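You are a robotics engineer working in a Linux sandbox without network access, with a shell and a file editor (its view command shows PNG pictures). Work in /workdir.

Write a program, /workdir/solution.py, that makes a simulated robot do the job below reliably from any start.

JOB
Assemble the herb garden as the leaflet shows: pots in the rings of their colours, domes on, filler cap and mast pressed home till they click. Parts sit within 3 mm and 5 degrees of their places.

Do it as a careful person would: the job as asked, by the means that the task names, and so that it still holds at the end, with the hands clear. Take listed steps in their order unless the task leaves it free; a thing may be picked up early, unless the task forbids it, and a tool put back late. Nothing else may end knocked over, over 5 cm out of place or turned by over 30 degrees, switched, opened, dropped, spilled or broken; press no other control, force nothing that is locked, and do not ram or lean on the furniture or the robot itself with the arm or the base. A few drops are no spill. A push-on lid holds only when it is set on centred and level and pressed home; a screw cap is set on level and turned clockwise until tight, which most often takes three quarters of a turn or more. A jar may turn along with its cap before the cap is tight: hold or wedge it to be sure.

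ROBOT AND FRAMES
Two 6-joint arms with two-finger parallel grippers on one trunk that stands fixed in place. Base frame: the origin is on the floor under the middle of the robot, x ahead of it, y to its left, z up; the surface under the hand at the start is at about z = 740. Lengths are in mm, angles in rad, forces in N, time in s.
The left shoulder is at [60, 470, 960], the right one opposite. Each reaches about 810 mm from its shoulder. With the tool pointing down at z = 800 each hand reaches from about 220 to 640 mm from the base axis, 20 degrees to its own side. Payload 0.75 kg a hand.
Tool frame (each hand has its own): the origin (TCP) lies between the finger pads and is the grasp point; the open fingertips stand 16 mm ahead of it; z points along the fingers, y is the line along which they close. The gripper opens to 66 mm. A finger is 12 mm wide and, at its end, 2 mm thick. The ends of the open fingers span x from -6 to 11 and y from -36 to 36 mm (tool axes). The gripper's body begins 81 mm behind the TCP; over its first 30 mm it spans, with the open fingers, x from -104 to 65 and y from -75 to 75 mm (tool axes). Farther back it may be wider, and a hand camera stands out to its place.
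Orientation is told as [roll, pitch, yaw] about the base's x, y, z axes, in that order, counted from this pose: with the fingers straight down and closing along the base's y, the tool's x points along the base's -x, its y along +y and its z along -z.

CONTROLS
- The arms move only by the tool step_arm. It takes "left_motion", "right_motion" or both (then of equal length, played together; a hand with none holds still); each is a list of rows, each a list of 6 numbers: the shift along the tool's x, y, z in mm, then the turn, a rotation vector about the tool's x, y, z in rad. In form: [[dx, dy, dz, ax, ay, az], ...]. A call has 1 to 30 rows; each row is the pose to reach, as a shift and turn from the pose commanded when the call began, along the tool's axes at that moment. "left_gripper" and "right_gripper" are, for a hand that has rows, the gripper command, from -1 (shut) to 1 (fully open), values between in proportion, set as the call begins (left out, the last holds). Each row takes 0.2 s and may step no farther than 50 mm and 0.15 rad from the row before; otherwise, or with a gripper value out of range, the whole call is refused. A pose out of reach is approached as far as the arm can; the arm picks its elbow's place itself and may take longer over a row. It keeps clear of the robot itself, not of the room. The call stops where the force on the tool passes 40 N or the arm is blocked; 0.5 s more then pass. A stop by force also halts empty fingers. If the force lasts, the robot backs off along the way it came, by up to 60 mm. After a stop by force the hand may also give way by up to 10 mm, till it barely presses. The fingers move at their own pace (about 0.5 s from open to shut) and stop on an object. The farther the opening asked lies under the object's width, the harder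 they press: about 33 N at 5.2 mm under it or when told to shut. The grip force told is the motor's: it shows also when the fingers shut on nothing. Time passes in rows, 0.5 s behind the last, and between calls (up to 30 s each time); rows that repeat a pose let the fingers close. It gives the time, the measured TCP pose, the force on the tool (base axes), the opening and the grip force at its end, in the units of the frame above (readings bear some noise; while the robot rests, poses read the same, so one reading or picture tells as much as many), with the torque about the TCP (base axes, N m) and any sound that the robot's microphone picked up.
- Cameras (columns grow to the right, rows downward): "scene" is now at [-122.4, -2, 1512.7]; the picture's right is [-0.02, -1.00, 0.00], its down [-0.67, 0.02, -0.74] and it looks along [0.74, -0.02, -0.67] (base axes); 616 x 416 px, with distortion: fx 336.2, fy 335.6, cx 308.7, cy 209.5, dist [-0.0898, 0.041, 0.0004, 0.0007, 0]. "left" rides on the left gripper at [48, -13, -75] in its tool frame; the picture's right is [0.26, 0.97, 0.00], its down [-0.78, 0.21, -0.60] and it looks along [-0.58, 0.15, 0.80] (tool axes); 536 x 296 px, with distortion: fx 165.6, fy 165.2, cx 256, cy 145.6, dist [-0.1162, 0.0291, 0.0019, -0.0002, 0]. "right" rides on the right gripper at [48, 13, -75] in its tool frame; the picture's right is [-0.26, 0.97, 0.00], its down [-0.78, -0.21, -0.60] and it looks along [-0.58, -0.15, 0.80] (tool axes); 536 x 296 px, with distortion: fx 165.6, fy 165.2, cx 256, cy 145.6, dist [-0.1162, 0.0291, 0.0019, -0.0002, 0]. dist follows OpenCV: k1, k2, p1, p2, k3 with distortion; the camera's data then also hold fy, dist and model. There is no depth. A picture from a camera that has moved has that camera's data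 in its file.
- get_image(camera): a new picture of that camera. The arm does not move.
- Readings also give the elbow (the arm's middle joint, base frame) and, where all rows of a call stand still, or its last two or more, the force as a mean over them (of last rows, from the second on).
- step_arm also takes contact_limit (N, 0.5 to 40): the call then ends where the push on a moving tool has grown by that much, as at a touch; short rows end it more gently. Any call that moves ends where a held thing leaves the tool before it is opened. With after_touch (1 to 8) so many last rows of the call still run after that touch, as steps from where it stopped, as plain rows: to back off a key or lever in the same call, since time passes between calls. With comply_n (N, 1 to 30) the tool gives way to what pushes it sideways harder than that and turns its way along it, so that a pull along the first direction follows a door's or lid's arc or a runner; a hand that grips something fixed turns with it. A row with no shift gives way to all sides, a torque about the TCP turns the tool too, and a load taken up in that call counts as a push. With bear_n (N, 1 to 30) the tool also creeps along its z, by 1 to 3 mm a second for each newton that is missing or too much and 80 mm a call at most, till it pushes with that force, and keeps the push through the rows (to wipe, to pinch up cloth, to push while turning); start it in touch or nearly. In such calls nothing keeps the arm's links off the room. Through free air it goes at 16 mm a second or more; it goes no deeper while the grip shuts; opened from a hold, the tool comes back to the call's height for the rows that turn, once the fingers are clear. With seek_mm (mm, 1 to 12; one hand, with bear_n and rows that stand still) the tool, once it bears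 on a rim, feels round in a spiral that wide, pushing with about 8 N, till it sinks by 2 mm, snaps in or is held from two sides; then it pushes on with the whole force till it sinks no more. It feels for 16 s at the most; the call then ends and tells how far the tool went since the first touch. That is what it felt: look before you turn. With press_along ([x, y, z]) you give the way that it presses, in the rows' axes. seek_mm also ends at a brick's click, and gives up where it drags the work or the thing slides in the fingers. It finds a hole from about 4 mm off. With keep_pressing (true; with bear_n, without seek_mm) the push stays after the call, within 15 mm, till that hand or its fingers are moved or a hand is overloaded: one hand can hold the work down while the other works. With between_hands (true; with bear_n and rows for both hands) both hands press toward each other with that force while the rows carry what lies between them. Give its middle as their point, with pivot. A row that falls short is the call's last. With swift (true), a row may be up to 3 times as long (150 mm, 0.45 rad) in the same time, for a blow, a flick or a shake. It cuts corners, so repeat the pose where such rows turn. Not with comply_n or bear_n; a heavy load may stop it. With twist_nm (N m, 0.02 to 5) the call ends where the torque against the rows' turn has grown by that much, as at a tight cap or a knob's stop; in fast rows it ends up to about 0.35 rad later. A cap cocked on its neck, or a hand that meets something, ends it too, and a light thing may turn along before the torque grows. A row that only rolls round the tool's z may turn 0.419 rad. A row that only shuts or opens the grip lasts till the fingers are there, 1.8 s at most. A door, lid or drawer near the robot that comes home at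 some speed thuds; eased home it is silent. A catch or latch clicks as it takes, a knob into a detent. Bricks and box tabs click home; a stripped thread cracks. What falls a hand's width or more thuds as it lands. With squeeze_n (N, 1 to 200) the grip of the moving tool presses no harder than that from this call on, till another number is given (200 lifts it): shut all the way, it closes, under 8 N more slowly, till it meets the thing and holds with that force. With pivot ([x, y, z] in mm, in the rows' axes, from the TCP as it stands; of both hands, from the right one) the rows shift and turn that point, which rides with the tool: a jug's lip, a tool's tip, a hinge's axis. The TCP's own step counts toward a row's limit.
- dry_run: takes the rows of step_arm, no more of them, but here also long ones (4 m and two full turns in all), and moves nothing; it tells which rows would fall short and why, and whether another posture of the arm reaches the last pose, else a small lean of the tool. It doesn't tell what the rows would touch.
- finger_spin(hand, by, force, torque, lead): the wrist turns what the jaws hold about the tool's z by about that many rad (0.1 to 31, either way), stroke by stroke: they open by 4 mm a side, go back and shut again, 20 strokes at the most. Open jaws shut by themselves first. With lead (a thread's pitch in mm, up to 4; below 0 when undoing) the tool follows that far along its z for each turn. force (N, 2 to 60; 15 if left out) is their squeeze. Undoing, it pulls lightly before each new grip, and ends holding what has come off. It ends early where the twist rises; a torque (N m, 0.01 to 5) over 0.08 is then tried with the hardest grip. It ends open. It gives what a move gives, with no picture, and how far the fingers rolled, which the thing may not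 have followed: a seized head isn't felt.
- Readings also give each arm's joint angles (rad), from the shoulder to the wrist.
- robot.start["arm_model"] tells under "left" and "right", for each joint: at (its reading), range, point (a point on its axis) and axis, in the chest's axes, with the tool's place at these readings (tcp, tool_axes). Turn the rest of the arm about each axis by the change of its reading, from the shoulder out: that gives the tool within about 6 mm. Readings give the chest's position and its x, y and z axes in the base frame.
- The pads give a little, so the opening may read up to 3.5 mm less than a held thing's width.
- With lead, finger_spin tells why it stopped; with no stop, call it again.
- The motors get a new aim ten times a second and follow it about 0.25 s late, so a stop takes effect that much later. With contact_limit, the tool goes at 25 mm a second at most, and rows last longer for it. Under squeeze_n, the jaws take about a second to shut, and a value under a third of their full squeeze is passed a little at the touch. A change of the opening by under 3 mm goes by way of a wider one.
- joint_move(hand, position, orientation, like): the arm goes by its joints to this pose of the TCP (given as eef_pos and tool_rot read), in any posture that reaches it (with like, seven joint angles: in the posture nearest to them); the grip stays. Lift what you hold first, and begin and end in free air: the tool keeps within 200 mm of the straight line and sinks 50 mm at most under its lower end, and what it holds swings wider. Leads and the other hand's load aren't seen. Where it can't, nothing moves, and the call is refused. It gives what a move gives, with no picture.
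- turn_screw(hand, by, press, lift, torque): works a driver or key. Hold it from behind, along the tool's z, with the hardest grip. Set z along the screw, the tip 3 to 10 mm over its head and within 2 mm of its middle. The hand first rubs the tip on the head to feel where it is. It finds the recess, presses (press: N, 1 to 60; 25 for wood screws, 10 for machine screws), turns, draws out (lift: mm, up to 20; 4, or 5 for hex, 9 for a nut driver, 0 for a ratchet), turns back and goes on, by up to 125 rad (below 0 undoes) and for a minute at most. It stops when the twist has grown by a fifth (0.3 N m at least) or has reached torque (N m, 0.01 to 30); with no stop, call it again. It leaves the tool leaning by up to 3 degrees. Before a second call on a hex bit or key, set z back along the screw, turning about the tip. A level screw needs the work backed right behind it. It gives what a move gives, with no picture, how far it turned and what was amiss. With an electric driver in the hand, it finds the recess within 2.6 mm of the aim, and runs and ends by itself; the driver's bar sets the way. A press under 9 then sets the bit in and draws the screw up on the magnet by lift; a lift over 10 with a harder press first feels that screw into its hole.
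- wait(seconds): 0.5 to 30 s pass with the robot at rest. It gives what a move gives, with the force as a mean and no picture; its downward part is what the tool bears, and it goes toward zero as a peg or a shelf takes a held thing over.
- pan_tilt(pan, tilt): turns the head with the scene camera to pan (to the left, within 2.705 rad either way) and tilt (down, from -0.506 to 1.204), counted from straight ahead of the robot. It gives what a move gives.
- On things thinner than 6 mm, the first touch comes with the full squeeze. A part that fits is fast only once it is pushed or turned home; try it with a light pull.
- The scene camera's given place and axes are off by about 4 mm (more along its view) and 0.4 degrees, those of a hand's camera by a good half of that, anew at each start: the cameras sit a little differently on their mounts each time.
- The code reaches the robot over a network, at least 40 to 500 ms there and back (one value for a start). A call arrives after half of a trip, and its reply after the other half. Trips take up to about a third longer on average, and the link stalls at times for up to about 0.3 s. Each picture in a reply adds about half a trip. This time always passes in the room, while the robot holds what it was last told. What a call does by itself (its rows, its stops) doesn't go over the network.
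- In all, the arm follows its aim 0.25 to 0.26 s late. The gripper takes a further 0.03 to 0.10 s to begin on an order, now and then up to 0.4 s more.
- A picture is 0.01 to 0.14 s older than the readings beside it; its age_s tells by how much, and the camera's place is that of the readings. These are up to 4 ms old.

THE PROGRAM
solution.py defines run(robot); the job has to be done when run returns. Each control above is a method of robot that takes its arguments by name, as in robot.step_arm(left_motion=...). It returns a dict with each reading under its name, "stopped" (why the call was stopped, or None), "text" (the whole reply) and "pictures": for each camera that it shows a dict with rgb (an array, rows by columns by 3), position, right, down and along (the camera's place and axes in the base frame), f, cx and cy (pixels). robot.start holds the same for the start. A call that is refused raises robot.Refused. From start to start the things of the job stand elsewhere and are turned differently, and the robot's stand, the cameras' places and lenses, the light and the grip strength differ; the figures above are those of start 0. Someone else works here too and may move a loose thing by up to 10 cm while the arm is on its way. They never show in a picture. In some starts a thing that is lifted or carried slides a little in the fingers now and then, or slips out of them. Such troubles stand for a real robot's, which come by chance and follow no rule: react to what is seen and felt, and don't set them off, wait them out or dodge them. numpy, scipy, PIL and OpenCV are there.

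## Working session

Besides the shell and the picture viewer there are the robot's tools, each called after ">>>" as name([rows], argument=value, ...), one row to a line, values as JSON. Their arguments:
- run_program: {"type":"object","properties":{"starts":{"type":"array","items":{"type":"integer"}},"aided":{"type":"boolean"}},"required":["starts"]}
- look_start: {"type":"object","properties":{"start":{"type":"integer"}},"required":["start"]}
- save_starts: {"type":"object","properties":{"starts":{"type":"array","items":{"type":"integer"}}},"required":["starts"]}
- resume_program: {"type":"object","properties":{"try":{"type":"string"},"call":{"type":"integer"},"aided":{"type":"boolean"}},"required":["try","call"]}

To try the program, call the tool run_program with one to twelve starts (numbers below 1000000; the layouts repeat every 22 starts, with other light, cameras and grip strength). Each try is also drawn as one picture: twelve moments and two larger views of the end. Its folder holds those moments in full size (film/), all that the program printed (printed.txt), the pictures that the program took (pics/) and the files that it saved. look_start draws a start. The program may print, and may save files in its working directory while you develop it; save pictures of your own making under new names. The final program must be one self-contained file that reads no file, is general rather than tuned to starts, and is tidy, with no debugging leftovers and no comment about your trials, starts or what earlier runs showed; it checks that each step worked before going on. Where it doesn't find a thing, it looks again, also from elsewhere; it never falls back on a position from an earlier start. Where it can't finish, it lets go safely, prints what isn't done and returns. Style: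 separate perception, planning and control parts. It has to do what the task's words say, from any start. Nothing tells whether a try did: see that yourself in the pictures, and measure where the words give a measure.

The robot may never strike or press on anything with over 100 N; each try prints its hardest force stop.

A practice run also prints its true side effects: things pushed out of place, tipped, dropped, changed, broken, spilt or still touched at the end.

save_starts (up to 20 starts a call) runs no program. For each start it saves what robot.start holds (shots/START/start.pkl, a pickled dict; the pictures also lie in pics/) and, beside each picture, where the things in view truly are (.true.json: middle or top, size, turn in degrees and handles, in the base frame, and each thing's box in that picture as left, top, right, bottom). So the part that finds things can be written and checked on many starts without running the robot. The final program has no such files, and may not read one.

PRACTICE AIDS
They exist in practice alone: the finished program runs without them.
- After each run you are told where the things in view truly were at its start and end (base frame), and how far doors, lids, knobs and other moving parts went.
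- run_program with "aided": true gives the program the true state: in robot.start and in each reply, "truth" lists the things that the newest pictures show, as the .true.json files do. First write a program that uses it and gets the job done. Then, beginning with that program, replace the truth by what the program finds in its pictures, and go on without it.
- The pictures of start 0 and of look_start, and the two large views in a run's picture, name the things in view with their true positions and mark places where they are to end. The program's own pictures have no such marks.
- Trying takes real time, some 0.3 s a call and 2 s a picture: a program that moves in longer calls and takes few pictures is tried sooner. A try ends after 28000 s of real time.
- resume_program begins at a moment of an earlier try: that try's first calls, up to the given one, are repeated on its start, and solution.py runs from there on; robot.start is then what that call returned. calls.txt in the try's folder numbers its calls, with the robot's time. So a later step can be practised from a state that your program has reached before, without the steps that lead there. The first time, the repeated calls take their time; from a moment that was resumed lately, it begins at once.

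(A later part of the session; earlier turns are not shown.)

```bash
cd /workdir; ls; cat dev/build.sh; cat dev/res.sh; wc -l src/*
```

```text
__pycache__
c.png
dev
m.png
m1.png
m2.png
mont.py
pics
runs
seq
shots
solution.py
solution_run039.py
src
src_ctx5_start
src_ctx6_a
src_ctx7_start
src_ctx8_start
src_run034
src_run035
src_run037
start0
#!/bin/bash
# build.sh [dev files...] -> solution.py
cd /workdir; cat src/[a-z]_*.py > solution.py
for f in "$@"; do cat dev/$f >> solution.py; done
python -m py_compile solution.py && wc -l solution.py
#!/bin/bash
# res.sh [RUNDIR step [nsteps]] : builds the dev solution, with resume if given
cd /workdir/dev
if [ -n "$1" ]; then echo "RESUME = ('$1', '$2', ${3:-99})" > cfg.py; grep "== $2:" ../runs/$1/log.txt; else echo "RESUME = None" > cfg.py; fi
./build.sh devlib.py cfg.py
   150 src/a_geometry.py
   149 src/b_shape.py
   288 src/c_parts.py
   213 src/d_view.py
    37 src/e_handcam.py
    86 src/e_layout.py
   149 src/e_survey.py
    62 src/f_kinematics.py
   155 src/g_routes.py
    54 src/h_calibration.py
   202 src/i_choices.py
   188 src/m_arm.py
   150 src/m_body.py
   175 src/n_fitting.py
   264 src/p_job.py
     4 src/z_run.py
  2326 total
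```

```bash
cd /workdir; cat src/p_job.py src/z_run.py
```

```text
class Job:
    """The steps of the assembly, each tried anew after a setback."""

    ATTEMPTS = 6

    def __init__(self, robot):
        self.body = Body(robot)
        self.link, self.arms, self.layout = self.body.link, self.body.arms, self.body.layout

    # ---- taking a part

    def close_in(self, arm, name, grip, spare=24):
        """Bring the fingers round a thing with some spare opening, steering by the hand's camera; gives its pose."""
        opening = min(grip_width(SHAPES[name], grip) + spare, 66)
        self.body.travel(arm, backed(self.layout.where[name] @ grip, 70), opening=opening)
        doubt = 7.0
        for distance in (22, 0, 0, 0, 0):
            fit = self.layout.sight(arm.look(), name, doubt)
            if fit is None or not fit.count:
                raise Setback(f"the {name} is not where it was")
            self.layout.correct(name, fit.T)
            goal, doubt = backed(fit.T @ grip, distance), 1.5
            if arm.miss(goal) < 2.2 or arm.in_touch:
                break
            arm.steer(goal, step=15)
        if arm.in_touch:
            arm.glide(lifted(arm.tool, 2))
        return fit.T

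    def read_holder(self, arm):
        """The mast's own faces do not show how it is turned; its holder does."""
        self.body.face(arm, apply(self.layout.where["holder"], 20 * Z), 220, 0, 25)
        fit = self.layout.sight(arm.look(), "holder", 15)
        if fit is None:
            raise Setback("the mast's holder is not where it was")
        self.layout.correct("holder", fit.T)
        self.layout.put("mast", lifted(self.layout.where["holder"], 8))

    def take(self, name):
        """Grip the part and lift it; tells whether it can be fitted from that grip."""
        part, arm, where = PARTS[name], self.arms[PARTS[name].hand], self.layout.where
        if name not in where:
            raise Setback(f"the {name} is not found")
        if name == "mast" and "holder" in where and norm((where[name] - lifted(where["holder"], 8))[:3, 3]) < 20:
            self.read_holder(arm)
        seat, room = self.layout.seat(name), self.body.room(arm, name)
        cost, grip = best_grip(part, where[name], seat, room)
        plan = (grip, grip) if cost < np.inf else Regrasp(part, seat, room).next_grip(where[name])
        if plan is None:
            raise Setback(f"no way to hold the {name}")
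        approach, grip = plan
        lies = self.close_in(arm, name, approach)
        held = squared(inv(arm.tool) @ lies, grip)
        self.layout.handled.add(name)
        arm.grip(0)
        if abs(arm.opening + 0.5 - grip_width(part.shape, grip)) > 5:
            raise Setback(f"the fingers did not close on the {name}")
        del where[name]
        arm.cargo, arm.held, arm.span = name, held, arm.opening
        if part.clicks:
            self.link.catch = "open"
        self.body.lift_clear(arm, part.shape.lowest(lies) + 45)
        return cost < np.inf

    def put_down(self, arm):
        """Set the held part on a clear spot of the table, where it is best taken anew."""
        self.body.check_hold(arm)
        name, plan = arm.cargo, Regrasp(PARTS[arm.cargo], self.layout.seat(arm.cargo), self.body.room(arm))
        place, tool = plan.next_place(arm.tool, arm.held)
        self.body.travel(arm, lifted(tool, 25))
        arm.steer(lifted(tool, 6), step=8)
        arm.glide(lifted(tool, -3), step=3)
        self.let_go(arm)
        self.layout.put(name, place)

    def take_to_fit(self, name):
        for _ in range(REGRASPS + 1):
            if self.take(name):
                return
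            self.put_down(self.arms[PARTS[name].hand])
        raise Setback(f"no good grip on the {name}")

    # ---- fitting a part

    def carry_over(self, arm):
        """Bring the held part above its seat; a big one stops higher up first, in case it has slid."""
        part, seat = PARTS[arm.cargo], self.layout.seat(arm.cargo)
        arm.held = arm.held @ inv(best_turn(part, seat, arm.held, self.body.room(arm))[1])
        above = lifted(seat, part.entry + HOVER)
        if part.watch:
            self.body.travel(arm, drawn_in(arm.side, lifted(above, 25) @ inv(arm.held), REACH - 10))
            self.body.check_hold(arm)
        self.body.travel(arm, above @ inv(arm.held))

    def clicked(self, name):
        return PARTS[name].clicks and self.link.catch == "shut"

    def let_go(self, arm):
        """Leave the held part where it is; one that has clicked home is fitted."""
        name, arm.cargo = arm.cargo, None
        self.layout.where[name] = arm.tool @ arm.held
        if self.clicked(name):
            self.layout.where[name] = self.layout.seat(name)
            self.layout.fitted.append(name)
        arm.release()

    def seen_offset(self, name, eye):
        """How a part that should be on its seat lies there, or None where it is not seen."""
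        part, view, hand = PARTS[name], eye.look(), self.body.hands(eye)
        base = self.layout.sight(view, part.base, 3.0, hand)
        found = base and self.layout.track(view, name, base.carrying(part.seat, 0.2 * self.layout.PLAY),
                                           slack_of(1.5, 1.5, 1.5, 1.5), slack_of(4, 4, 6, 4), hand)
        return inv(found[1]) @ found[0].T if found and found[0].support > 0.55 else None

    def check_seated(self, name, eye, turns=(None, -25, 25)):
        """Whether a view shows the part in its place; the turn None is the view from where the eye is."""
        seat = self.layout.where[name] = self.layout.seat(name)
        for turn in turns:
            if turn:
                self.body.face(eye, apply(seat, 20 * Z), 190, turn, 30)
            offset = self.seen_offset(name, eye)
            if offset is not None and norm(offset[:3, 3]) < 3.5 and tilt_of(offset) < 4 * DEG:
                self.layout.fitted.append(name)
                return True
        if offset is None:
            del self.layout.where[name]
        else:
            self.layout.where[name] = seat @ offset
        return False

    def fit_part(self, name):
        arm = self.arms[PARTS[name].hand]
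        if arm.cargo is None:
            may_be_in = name in self.layout.handled and not self.layout.on_table(name)
            if may_be_in and self.check_seated(name, arm, (-25, 25)):
                return
            self.take_to_fit(name)
        self.carry_over(arm)
        fitting = Fitting(self.body, arm)
        fitting.seat_part()
        self.let_go(arm)
        if name not in self.layout.fitted and not self.check_seated(name, fitting.eye):
            raise Setback(f"the {name} does not sit right")

    def press_top(self, name):
        """Press a fitted part home with the shut fingertips, which cannot pull the catch open again."""
        arm, lies = self.arms["right"], self.layout.where[name]
        top = Z * SHAPES[name].bounds[1][2]
        cost, tool = best_touch(arm.side, apply(lies, top + 6 * Z), self.body.room(arm))
        if cost == np.inf:
            raise Setback(f"no way to press the {name}")
        lies = self.close_in(arm, name, inv(lies) @ tool, spare=0)
        over = arm.tool
        arm.press(apply(over, FINGERTIP)[2] - apply(lies, top)[2], 16)
        arm.glide(over, backed(over, 40), step=12)
        if self.link.catch == "open":
            raise Setback(f"no click under the {name}")

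    # ---- the trough

    def close_in_on_wall(self, arm, x, places):
        """Bring the fingers round the trough's end wall at x, in a way that suits all its places."""
        room = self.body.room(arm, "trough")

        def cost(grip):
            return sum(taking_effort(arm.side, place @ grip, room, 34) for place in places)

        grips = [grip for y in (-25, -40, -10) for grip in grips_at((x, y, 61), (15, 25, 35, 45), np.pi / 2)]
        self.close_in(arm, "trough", easiest(grips, cost)[1])

    def draw_trough_near(self):
        """Draw the trough to where both arms reach all of it."""
        start, arms = self.layout.where["trough"], self.arms.values()
        goal = best_trough_place(start, self.layout.things("trough", *self.layout.fitted))
        if goal is start:
            return
        for arm, x in zip(arms, (-133.5, 133.5)):
            self.close_in_on_wall(arm, x, (start, goal))
        for arm in arms:
            arm.grip(0)
        start = self.layout.where["trough"]
        way = straight(start, goal, 8)
        pull = 8 * unit((goal - start)[:3, 3])
        holds = {arm: inv(start) @ arm.tool for arm in arms}
        paths = {arm: follow(arm.side, arm.q, [T @ hold for T in way], 0.0) for arm, hold in holds.items()}
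        if None in paths.values():
            raise Setback("the arms cannot draw the trough that way")
        play({arm: arm.rows(path, pull) for arm, path in paths.items()})
        play({arm: arm.rows([arm.q]) for arm in arms})
        ends = [arm.tool @ inv(hold) for arm, hold in holds.items()]
        self.layout.put("trough", levelled(sum(ends) / 2, TABLE_Z))
        for arm in arms:
            arm.grip(30)
        for arm in arms:
            arm.glide(backed(arm.tool, 70), step=15)
        fit = self.layout.sight(self.arms["right"].look(), "trough", 5)
        if fit is None:
            raise Setback("the trough did not follow the hands")
        self.layout.correct("trough", fit.T)

    # ---- setbacks

    def back_off(self, arm):
        """Take a hand out of touch, with what it holds unless that is fast in its seat."""
        if norm((arm.tool - arm.home)[:3, 3]) < 40:
            return
        if arm.cargo is None:
            return arm.release()
        self.body.check_hold(arm)
        clear = self.layout.seat(arm.cargo)[2, 3] + PARTS[arm.cargo].entry + 16
        if self.clicked(arm.cargo) or not self.body.lift_clear(arm, clear):
            self.let_go(arm)

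    def renew_grip(self, arm, anyway):
        """Put a held part down if it cannot be fitted as it is held, or anyway."""
        if arm.cargo:
            cost, _ = best_turn(PARTS[arm.cargo], self.layout.seat(arm.cargo), arm.held, self.body.room(arm))
            if anyway or cost == np.inf:
                self.put_down(arm)

    def recover(self, regrip):
        """Take both hands out of the way after a setback; with regrip, empty them too."""
        moves = (lambda arm: self.link("wait", seconds=0.5), Arm.feel_cargo, self.back_off,
                 lambda arm: self.renew_grip(arm, regrip), self.body.go_home)
        for move, arm in itertools.product(moves, self.arms.values()):
            try:
                move(arm)
            except SETBACKS as setback:
                print(f"While backing off: {setback}")

    def attempt(self, title, step):
        """Try a step until it works; tells whether it did."""
        for attempt in range(1, self.ATTEMPTS + 1):
            try:
                self.body.survey(("trough", "holder", title) if attempt > 1 else (), title != "calibration")
                step()
                for arm in self.arms.values():
                    self.body.go_home(arm)
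                return True
            except SETBACKS as setback:
                print(f"{title}, attempt {attempt}: {setback}")
                self.recover(regrip=attempt in (3, self.ATTEMPTS))
                if title in self.layout.fitted:
                    return True
        return False

    def steps(self):
        """The titles and actions in their order. The mast's catch may spring open unheard while a hand is on it."""
        steps = [("calibration", self.body.calibrate)]
        for name in PARTS:
            steps.append((name, partial(self.fit_part, name)))
            if name == "float":
                steps.append(("drawing the trough near", self.draw_trough_near))
            if name in ("cap", "mast", "lamp"):
                steps.append((f"pressing {name}", partial(self.press_top, name)))
        return steps

    def assemble(self):
        for arm in self.arms.values():
            arm.park()
        undone = [title for title, _ in itertools.dropwhile(lambda step: self.attempt(*step), self.steps())]
        print("Not done: " + ", ".join(undone) if undone else "The herb garden is assembled.")


def run(robot):
    Job(robot).assemble()
```

```bash
cd /workdir; cat src/d_view.py src/e_layout.py src/m_body.py
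```

```text
# ======================================================================
# Perception
# ======================================================================

GLARE = 0.35


class View:
    """One picture, the pose of its camera, and what stands in front of the things."""

    def __init__(self, picture, camera=None):
        self.rgb = np.asarray(picture["rgb"], np.float32)
        self.light = (self.rgb / 255) ** 2
        self.camera = self.camera_of(picture) if camera is None else camera
        self.focal = np.array([picture["f"], picture.get("fy", picture["f"])], float)
        self.centre = np.array([picture["cx"], picture["cy"]], float)
        self.dist = np.array(picture.get("dist", np.zeros(5)), float)
        self.blocked = np.zeros(self.rgb.shape[:2], bool)
        self.screens = []

    @staticmethod
    def camera_of(picture):
        u, _, v = np.linalg.svd(np.column_stack([picture[k] for k in ("right", "down", "along")]))
        return pose(picture["position"], u @ v)

    @property
    def eye(self):
        return self.camera[:3, 3]

    def project(self, points):
        local = (points - self.eye) @ self.camera[:3, :3]
        flat = (local[..., :2] / np.maximum(local[..., 2:], 1e-3)).clip(-4, 4)
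        x, y = flat[..., 0], flat[..., 1]
        k1, k2, p1, p2, k3 = self.dist
        r2 = x * x + y * y
        gain = 1 + r2 * (k1 + r2 * (k2 + r2 * k3))
        return self.centre + self.focal * np.stack([x * gain + 2 * p1 * x * y + p2 * (r2 + 2 * x * x),
                                                    y * gain + 2 * p2 * x * y + p1 * (r2 + 2 * y * y)], -1)

    def on_plane(self, pixels, z):
        """Where the rays through the pixels meet the level plane at height z."""
        flat = (np.asarray(pixels, float).reshape(-1, 1, 2) - self.centre) / self.focal
        flat = cv2.undistortPointsIter(flat, np.eye(3), self.dist, None, None, (1, 30, 0))[:, 0]
        rays = np.c_[flat, np.ones(len(flat))] @ self.camera[:3, :3].T
        return self.eye + rays * (z - self.eye[2]) / np.minimum(rays[:, 2:], -1e-3)

    def sight_slack(self, point):
        """One picture tells well whether two things line up sideways, less well in height, and poorly in depth."""
        sight = point - self.eye
        return np.c_[np.r_[0.1 * sight, 0, 0, 0], np.r_[1.5 * unit(np.cross(np.cross(sight, Z), sight)), 0, 0, 0]]

    def is_open(self, pixels):
        column, row = np.moveaxis(np.rint(pixels).astype(int), -1, 0)
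        height, width = self.blocked.shape
        inside = (column > 1) & (column < width - 2) & (row > 1) & (row < height - 2)
        return inside & ~self.blocked[row.clip(0, height - 1), column.clip(0, width - 1)]

    def sample(self, image, pixels):
        shape = pixels.shape[:-1]
        grid = pixels.astype(np.float32).reshape(len(pixels), -1, 2)
        values = cv2.remap(image, grid, None, cv2.INTER_LINEAR, borderMode=cv2.BORDER_REPLICATE)
        return values.reshape(*shape, *image.shape[2:])


class Outline:
    """The edge points of a posed shape that a view can show."""

    def __init__(self, view, shape, T):
        self.view, self.T = view, T
        rows, seen = shape.seen_from(apply(inv(T), view.eye))
        points = apply(T, rows[:, :3])
        seen &= view.is_open(view.project(points))
        for screen, where in view.screens:
            back = inv(where)
            seen &= ~screen.hides(apply(back, points), apply(back, view.eye), 1.0)
        rows, self.points = rows[seen], points[seen]
        self.pixels = view.project(self.points)
        self.flow = np.stack([view.project(self.points + 0.05 * a) - self.pixels for a in (X, Y, Z)], -1) / 0.05
        tangent, outward = (np.einsum("nij,nj->ni", self.flow, rows[:, k:k + 3] @ T[:3, :3].T) for k in (3, 6))
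        self.tint = rows[:, 9:12]
        self.weight = rows[:, 12] * (shape.spacing * np.linalg.norm(tangent, axis=1) / 2).clip(0.2, 1)
        normal = unit(tangent[:, ::-1] * (1, -1))
        self.normal = normal * np.where((normal * outward).sum(1) < 0, -1, 1)[:, None]

    def __len__(self):
        return len(self.points)

    def jacobian(self):
        """How far each point moves across its edge for a small twist of the pose."""
        push = np.einsum("ni,nij->nj", self.normal, self.flow)
        return np.c_[push, np.cross(self.points - self.T[:3, 3], push)]

    def responses(self, reach):
        """Offsets across the edge, and at each one the edge's likeness and slope."""
        offsets = np.arange(-reach - 2, reach + 2.01, 0.5)
        line = self.pixels[:, None] + offsets[:, None] * self.normal[:, None]
        along = self.normal[:, None, ::-1] * (0.7, -0.7)
        light = sum(self.view.sample(self.view.light, line + k * along) for k in (-1, 0, 1)) / 3
        log = np.log(255 * np.sqrt(light) + 12) + 0.6 * light ** 6  # the camera flattens the highlights
        step = log[:, :-4] - log[:, 4:]
        drop = np.einsum("nsc,nc->ns", step, self.tint)
        drop = np.where(self.tint.any(1)[:, None], drop, 1.5 * np.linalg.norm(step, axis=2))
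        likeness = (drop / (np.abs(drop) + 0.4)).clip(0) * self.view.is_open(line[:, 2:-2])
        slope = np.linalg.norm(light[:, 1:-3] - light[:, 3:-1], axis=2)
        level = np.sqrt(light[:, 2:-2].mean(2)) + 0.03
        return offsets[2:-2], likeness * slope / (slope + 0.05 * level), slope

    def match(self, reach):
        """The offset of the likeliest edge within reach of each point, and how clear it is."""
        offsets, likeness, slope = self.responses(reach)
        before, here, after = slope[:, :-2], slope[:, 1:-1], slope[:, 2:]
        clarity = likeness[:, 1:-1] * ((here >= before) & (here > after))
        best = (clarity * np.exp(-0.5 * (offsets[1:-1] / reach) ** 2)).argmax(1)
        at = np.arange(len(best)), best
        bend = np.minimum(before[at] - 2 * here[at] + after[at], -1e-6)
        return offsets[1:-1][best] + (0.25 * (before[at] - after[at]) / bend).clip(-0.3, 0.3), clarity[at]

    def glare(self, offsets):
        """For edges at those offsets: 1 where the inner side is blown out, -1 where the outer side is, else 0."""
        sides = self.pixels[:, None] + (offsets[:, None] + (-1.5, 1.5))[..., None] * self.normal[:, None]
        inner, outer = self.view.sample(self.view.rgb, sides).mean(2).T
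        return np.sign(inner - outer) * ((np.maximum(inner, outer) - 220) / 20).clip(0, 1)


class Fit:
    """A pose, its root covariance, and the share and number of edge points that bear it out."""

    def __init__(self, T, slack=np.zeros((6, 6)), support=0.0, count=0):
        self.T, self.slack, self.support, self.count = T, slack, support, count

    def weight(self):
        return self.support * self.count

    def loosened(self, play):
        return Fit(self.T, np.linalg.cholesky(self.slack @ self.slack.T + play @ play.T))

    def carrying(self, relative, play):
        """What to expect of a thing that sits on this one, with some play."""
        T = self.T @ relative
        lever = np.eye(6)
        lever[:3, 3:] = np.cross(T[:3, 3] - self.T[:3, 3], np.eye(3))
        return Fit(T, lever @ self.slack).loosened(play)


def refine(views, shape, start, prior, reaches=(4, 3, 2, 1.5, 1.5)):
    """Fit the shape's edges from the start pose on, held loosely to the prior.

    Blown-out faces look larger than they are; by how many pixels is the seventh unknown.
    """
    T, fit = start, prior
    stiffness = block_diag(inv(prior.slack @ prior.slack.T), 1 / GLARE ** 2)
    for reach in reaches:
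        outlines = [o for o in (Outline(view, shape, T) for view in views) if len(o)]
        if sum(map(len, outlines)) < 8:
            return Fit(prior.T, prior.slack)
        matches = [o.match(reach) for o in outlines]
        offset, clarity = np.hstack(matches)
        jacobian = np.vstack([np.c_[o.jacobian(), o.glare(m[0])] for o, m in zip(outlines, matches)])
        weight = np.hstack([o.weight for o in outlines])
        pull, step = stiffness @ np.r_[twist_between(T, prior.T), GLARE], np.r_[np.zeros(6), GLARE]
        for width in np.geomspace(reach * 0.6, max(0.4, reach * 0.25), 4):
            miss = offset - jacobian @ step
            trust = weight * clarity * (clarity > 0.08) / (1 + (miss / width) ** 2) ** 2 / 0.6 ** 2
            normal = jacobian.T @ (jacobian * trust[:, None]) + stiffness
            step = np.linalg.solve(normal, jacobian.T @ (trust * offset) + pull)
        T = nudged(T, step[:6])
        good = (clarity > 0.15) & (np.abs(offset - jacobian @ step) < 0.9)
        slack = np.linalg.cholesky(inv(0.3 * normal + 0.7 * stiffness)[:6, :6])
        fit = Fit(T, slack, float(weight @ good / weight.sum()), int(good.sum()))
    return fit


def likely_starts(views, shape, prior, slack, count=4):
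    """The few poses around the prior whose edges the pictures bear out best, by a random search."""
    draws = np.random.default_rng(0).normal(size=(3000, 6)) * np.linspace(0.2, 1.3, 3000)[:, None]
    tables = []
    for outline in (Outline(view, shape, prior) for view in views):
        if len(outline):
            gain = outline.jacobian() @ slack
            reach = int(np.clip(3 * np.linalg.norm(gain, axis=1).max(), 4, 40))
            table = cv2.GaussianBlur(outline.responses(reach)[1].astype(np.float32), (9, 1), 1.6)
            tables.append((gain, table * outline.weight[:, None]))
    if not tables:
        return [prior]

    def merit(samples):
        total = -0.1 * (samples ** 2).sum(1)
        for gain, table in tables:
            cell = np.rint(2 * samples @ gain.T + table.shape[1] // 2).astype(int).clip(0, table.shape[1] - 1)
            total += table[np.arange(len(table)), cell].sum(1)
        return total

    leaders = draws[np.argsort(-merit(draws))[:12]]
    for scale in (0.5, 0.3, 0.15, 0.08):
        trials = leaders[:, None] + scale * draws[::30]
        leaders = trials[np.arange(12), merit(trials.reshape(-1, 6)).reshape(12, -1).argmax(1)]
    gain, chosen = np.vstack([gain for gain, _ in tables]), []
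    for leader in leaders[np.argsort(-merit(leaders))]:
        if all(np.abs(gain @ (leader - other)).mean() > 1.2 for other in chosen):
            chosen.append(leader)
    return [nudged(prior, slack @ leader) for leader in chosen[:count]]


def locate(views, shape, prior):
    """The best fit of the shape near the prior."""
    def merit(fit):
        stray = np.linalg.solve(prior.slack, twist_between(prior.T, fit.T))
        return fit.support - 0.003 * stray @ stray

    starts = [prior.T] + likely_starts(views, shape, prior.T, prior.slack)
    return max((refine(views, shape, start, prior) for start in starts), key=merit)


class Layout:
    """Where each thing is believed to be, which parts have been handled, and which are fitted."""

    TOOL_SLACK = slack_of(2.0, 2.0, 0.7, 0.7)
    PLAY = slack_of(0.7, 0.3, 0.3, 0.3)

    def __init__(self):
        self.where = {}
        self.handled = set()
        self.fitted = []

    def things(self, *without):
        return [(SHAPES[name], T) for name, T in self.where.items() if name not in without]

    def seat(self, name):
        return self.where[PARTS[name].base] @ PARTS[name].seat

    def on_table(self, name):
        return name in self.where and SHAPES[name].lowest(self.where[name]) < TABLE_Z + 9

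    def put(self, name, T):
        """Note a thing's pose; the fitted parts move with the trough."""
        if name == "trough":
            for rider in self.fitted:
                self.where[rider] = T @ inv(self.where[name]) @ self.where[rider]
        self.where[name] = T

    def correct(self, name, T):
        """Take over a sighting's place and heading; the thing rests as it did."""
        self.put(name, slid(self.where[name], T))

    def expected(self, view, name, doubt):
        return Fit(view.tool, self.TOOL_SLACK).carrying(inv(view.tool) @ self.where[name],
                                                        slack_of(doubt, 0.1, 0.1, doubt / 3))

    def fit(self, view, name, prior, screens=()):
        view.screens = self.things(name) + list(screens)
        return locate([view], SHAPES[name], prior)

    def sight(self, view, name, doubt=2.0, screens=()):
        """Find a thing in a hand's picture, with the help of what it sits on; doubt is in mm.

        Gives None where the picture should show the thing plainly and does not.
        """
        base = self.sight(view, PARTS[name].base, doubt, screens) if name in self.fitted else None
        prior = base.carrying(PARTS[name].seat, self.PLAY) if base else self.expected(view, name, doubt)
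        fit = self.fit(view, name, prior, screens)
        if fit.support > (0.33 if base or tilt_of(fit.T) > 45 * DEG else 0.45) and fit.count > 20:
            return fit
        is_hidden = len(Outline(view, SHAPES[name], prior.T)) < 70
        return prior if is_hidden and (base or name not in self.fitted) else None

    def track(self, view, name, anchor, slack, loose, screens=(), sags=(0,)):
        """Find a part within the slack of an anchor pose, or within the loose slack if it has tipped, slid or sagged.

        The anchor has a slack of its own and takes its share of what the picture shows.
        Gives the part's pose with its slack against the anchor, and the anchor's pose; or None.
        """
        fit = self.fit(view, name, anchor.loosened(slack), screens)
        if fit.support < 0.8:
            reach = anchor.loosened(loose).slack
            wide = [self.fit(view, name, Fit(lifted(anchor.T, -sag), reach), screens) for sag in sags]
            best = max(wide, key=Fit.weight)
            if best.support > fit.support + 0.1 and best.weight() > 1.35 * fit.weight():
                fit, slack = self.fit(view, name, Fit(best.T, reach), screens), loose
        if fit.support < 0.35 or fit.count < 15:
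            return None
        own = slack @ slack.T
        total = own + anchor.slack @ anchor.slack.T
        share, moved = own @ inv(total), twist_between(anchor.T, fit.T)
        remaining = own - share @ (total - fit.slack @ fit.slack.T) @ share.T
        return Fit(fit.T, np.linalg.cholesky(remaining), fit.support), nudged(anchor.T, moved - share @ moved)


def slip_slack(tool, held):
    """How a held part may shift between the flat pads: along them, and about the line they close on."""
    spread = np.kron(np.eye(2), tool[:3, :3]) @ np.diag([4, 0.3, 4, 0.4 * DEG, 7 * DEG, 0.4 * DEG])
    return Fit(tool @ pose(PINCH), spread).carrying(pose(-PINCH) @ held, slack_of(1.5, 1.5, 1.0, 1.0)).slack


def squared(held, grip):
    """A gripped part's pose in the tool once the pads have centred it and lined it up."""
    pinch = held @ grip @ pose(PINCH)
    return pose(pinch[:3, 3] * (1, 0, 1), turn_between(pinch[:3, 1], Y) @ pinch[:3, :3]) @ inv(grip @ pose(PINCH))


class Body:
    """Both arms and the head, with what they know of the table."""

    HEAD_POSES = ((0.0, 0.8), (-0.2, 0.7), (0.2, 0.9))
    LOOKOUTS = ((600, 330, 0), (420, 300, -25), (520, 60, 0), (270, 230, 0))
    CALIBRATION_POSES = ((0, 25, 0), (-25, 35, -35), (25, 35, 35), (10, 15, -40), (-10, 15, 40))

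    def __init__(self, robot):
        self.link = Link(robot)
        self.arms = {side: Arm(self.link, side) for side in SHOULDER}
        self.layout = Layout()
        self.head, self.head_mount = None, np.eye(4)

    def other(self, arm):
        return self.arms["left" if arm.side == "right" else "right"]

    def hands(self, *without):
        """The hands and their loads as posed shapes."""
        arms = [arm for arm in self.arms.values() if arm not in without]
        return ([(hand_shape(arm.opening), arm.tool) for arm in arms]
                + [(SHAPES[arm.cargo], arm.tool @ arm.held) for arm in arms if arm.cargo])

    def room(self, arm, *without):
        other = self.other(arm)
        return Room(self.layout.things(*without) + self.hands(arm), arm_balls(other.side, other.q, other.opening))

    def travel(self, arm, goal, opening=None):
        cargo = apply(arm.held, SHAPES[arm.cargo].hull_points()) if arm.cargo else None
        path = goal is not None and route(arm.side, arm.q, goal, self.room(arm), max(arm.opening, opening or 0), cargo)
        if not path:
            raise Setback(f"no clear way for the {arm.side} arm")
        arm.run(path, opening=opening)
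        arm.learn(path[-1])

    def face(self, arm, target, distance, turn, lean):
        """Bring an empty hand's camera to a view of the target; turn and lean are in degrees."""
        self.travel(arm, best_viewpoint(arm.side, target, distance, turn * DEG, lean * DEG, self.room(arm)), 66)

    def go_home(self, arm):
        """Clear the scene camera's view; a held part stays upright."""
        if arm.cargo:
            turn = rot(-Z * bearing(arm.side, arm.tool[:3, 3]))
            self.travel(arm, pose(arm.home[:3, 3] + (90, 0, -40), turn @ arm.tool[:3, :3]))
        elif norm((arm.tool - arm.home)[:3, 3]) > 40:
            self.travel(arm, arm.home, opening=66)

    def scene(self, head=HEAD_POSES[0]):
        if head != self.head:
            self.link("pan_tilt", pan=head[0], tilt=head[1])
            self.head = head
        picture = self.link("get_image", camera="scene")["pictures"]["scene"]
        return View(picture, View.camera_of(picture) @ self.head_mount)

    # ---- finding the things

    def other_views(self, by_hand):
        """Pictures of the table from more and more places, each with the hands that it may show."""
        for head in self.HEAD_POSES[1:2 if by_hand else 3]:
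            yield self.scene(head), self.hands()
        for side, sign in (("right", -1), ("left", 1)) if by_hand else ():
            arm = self.arms[side]
            for x, y, turn in self.LOOKOUTS if arm.cargo is None else ():
                with suppress(Setback):
                    self.face(arm, np.array([x, sign * y, TABLE_Z]), 330, sign * turn, 20)
                    yield arm.look(), self.hands(arm)
            self.go_home(arm)

    def survey(self, suspects=(), by_hand=True):
        """Check that the things on the table are where they were; look for the others and for the suspects."""
        layout, view = self.layout, self.scene()
        held = [arm.cargo for arm in self.arms.values()]
        on_table = [name for name in layout.where if layout.on_table(name) and name != "leaflet"]
        sought = [name for name in on_table if name in suspects or seems_moved(layout, view, self.hands(), name)]
        sought += [name for name in SHAPES if name not in [*layout.where, *held]]
        for name in set(sought) - {"trough"}:
            layout.where.pop(name, None)
        lost, views = sought, itertools.chain([(view, self.hands())], self.other_views(by_hand))
        while lost and (seen := next(views, None)):
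            missing = search(layout, *seen, lost)
            lost = [name for name in lost if name in missing or name in layout.handled and not self.inspect(name)]
        for arm in self.arms.values():
            if arm.cargo is None:
                self.go_home(arm)
        if "trough" in lost and ("trough" not in on_table or seems_moved(layout, self.scene(), self.hands(), "trough")):
            raise Setback("the trough is not found")

    def inspect(self, name):
        """Take a close look at how a part lies that may have fallen; tells whether it is seen."""
        arm = self.arms[PARTS[name].hand]
        for turn, lean in ((0, 25), (-35, 10), (35, 10)) if arm.cargo is None else ():
            with suppress(Setback):
                self.face(arm, SHAPES[name].middle(self.layout.where[name]), 220, turn, lean)
                if not search(self.layout, arm.look(), self.hands(arm), [name]):
                    return True
        return False

    def calibrate(self):
        """Find the joints' offsets and the head camera's error from views of the trough."""
        first = self.layout.where["trough"]
        calibration, middle = Calibration(first), apply(first, (0, 0, 50))
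        for arm in self.arms.values():
            for least, (turn, lean, spin) in itertools.product((0.62, 0.5), self.CALIBRATION_POSES):
                if least < 0.6 and calibration.is_settled(arm.side):
                    break
                arm.offsets = calibration.offsets(arm.side)
                heading = bearing(arm.side, middle) + turn * DEG
                with suppress(Setback):
                    self.travel(arm, viewpoint(arm.side, middle, 240, heading, lean * DEG, spin * DEG))
                    view = arm.look()
                    fit = self.layout.fit(view, "trough", calibration.expected(arm.side, arm.read_q))
                    if fit.support > least:
                        calibration.add(arm.side, arm.read_q, view.tool, fit)
            self.go_home(arm)
        for side, arm in self.arms.items():
            arm.offsets = calibration.offsets(side)
        view = self.scene()
        again = self.layout.fit(view, "trough", Fit(first, slack_of(3, 0.1, 0.1, 1)))
        if again.support < 0.42 or norm((again.T - first)[:3, 3]) > 4:
            raise Setback("the trough has been moved")
        if not all(map(calibration.is_settled, self.arms)):
            raise Setback("the hands' cameras do not make out the trough")
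        correction = calibration.trough() @ inv(levelled(again.T, TABLE_Z))
        self.head_mount = self.head_mount @ inv(view.camera) @ correction @ view.camera
        self.layout.where = {name: correction @ T for name, T in self.layout.where.items()}

    # ---- a held part

    def check_hold(self, arm):
        """Find the held part again; gives how it has moved in the tool frame."""
        arm.feel_cargo()
        view, loose = arm.look(), slip_slack(arm.tool, arm.held)
        sliding = Fit(view.tool, loose).loosened(np.r_[0, 0, 7, 0, 0, 0][:, None]).slack
        lies = arm.tool @ arm.held
        over_pinch = apply(lies, SHAPES[arm.cargo].hull_points())[:, 2].max() - apply(arm.tool, PINCH)[2]
        sags = [sag for sag in (0, 14, 28, 42) if sag < max(over_pinch, 0) + 8]
        found = self.layout.track(view, arm.cargo, Fit(lies), 0.4 * loose, sliding, sags=sags)
        before, arm.held = arm.held, arm.held if found is None else inv(arm.tool) @ found[0].T
        return arm.held @ inv(before)

    def lift_clear(self, arm, level):
        """Raise the held part to that level, however it slides in the fingers; tells whether it got there."""
        for _ in range(4):
            short = level - SHAPES[arm.cargo].lowest(arm.tool @ arm.held)
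            if short < 8:
                return True
            arm.glide(drawn_in(arm.side, lifted(arm.tool, short), REACH), step=10)
            self.check_hold(arm)
        return False
```

```bash
cd /workdir; ls runs | tail -15; for s in 404 406 410; do echo "=== $s"; grep -n -i "dome" runs/040_start$s/printed.txt | head -60; done
```

```text
039_start509
039_start510
039_start511
040_start399
040_start400
040_start401
040_start402
040_start403
040_start404
040_start405
040_start406
040_start407
040_start408
040_start409
040_start410
=== 404
=== 406
1:failed: ['green dome', 'mast']
=== 410
1:failed: ['purple dome']
```

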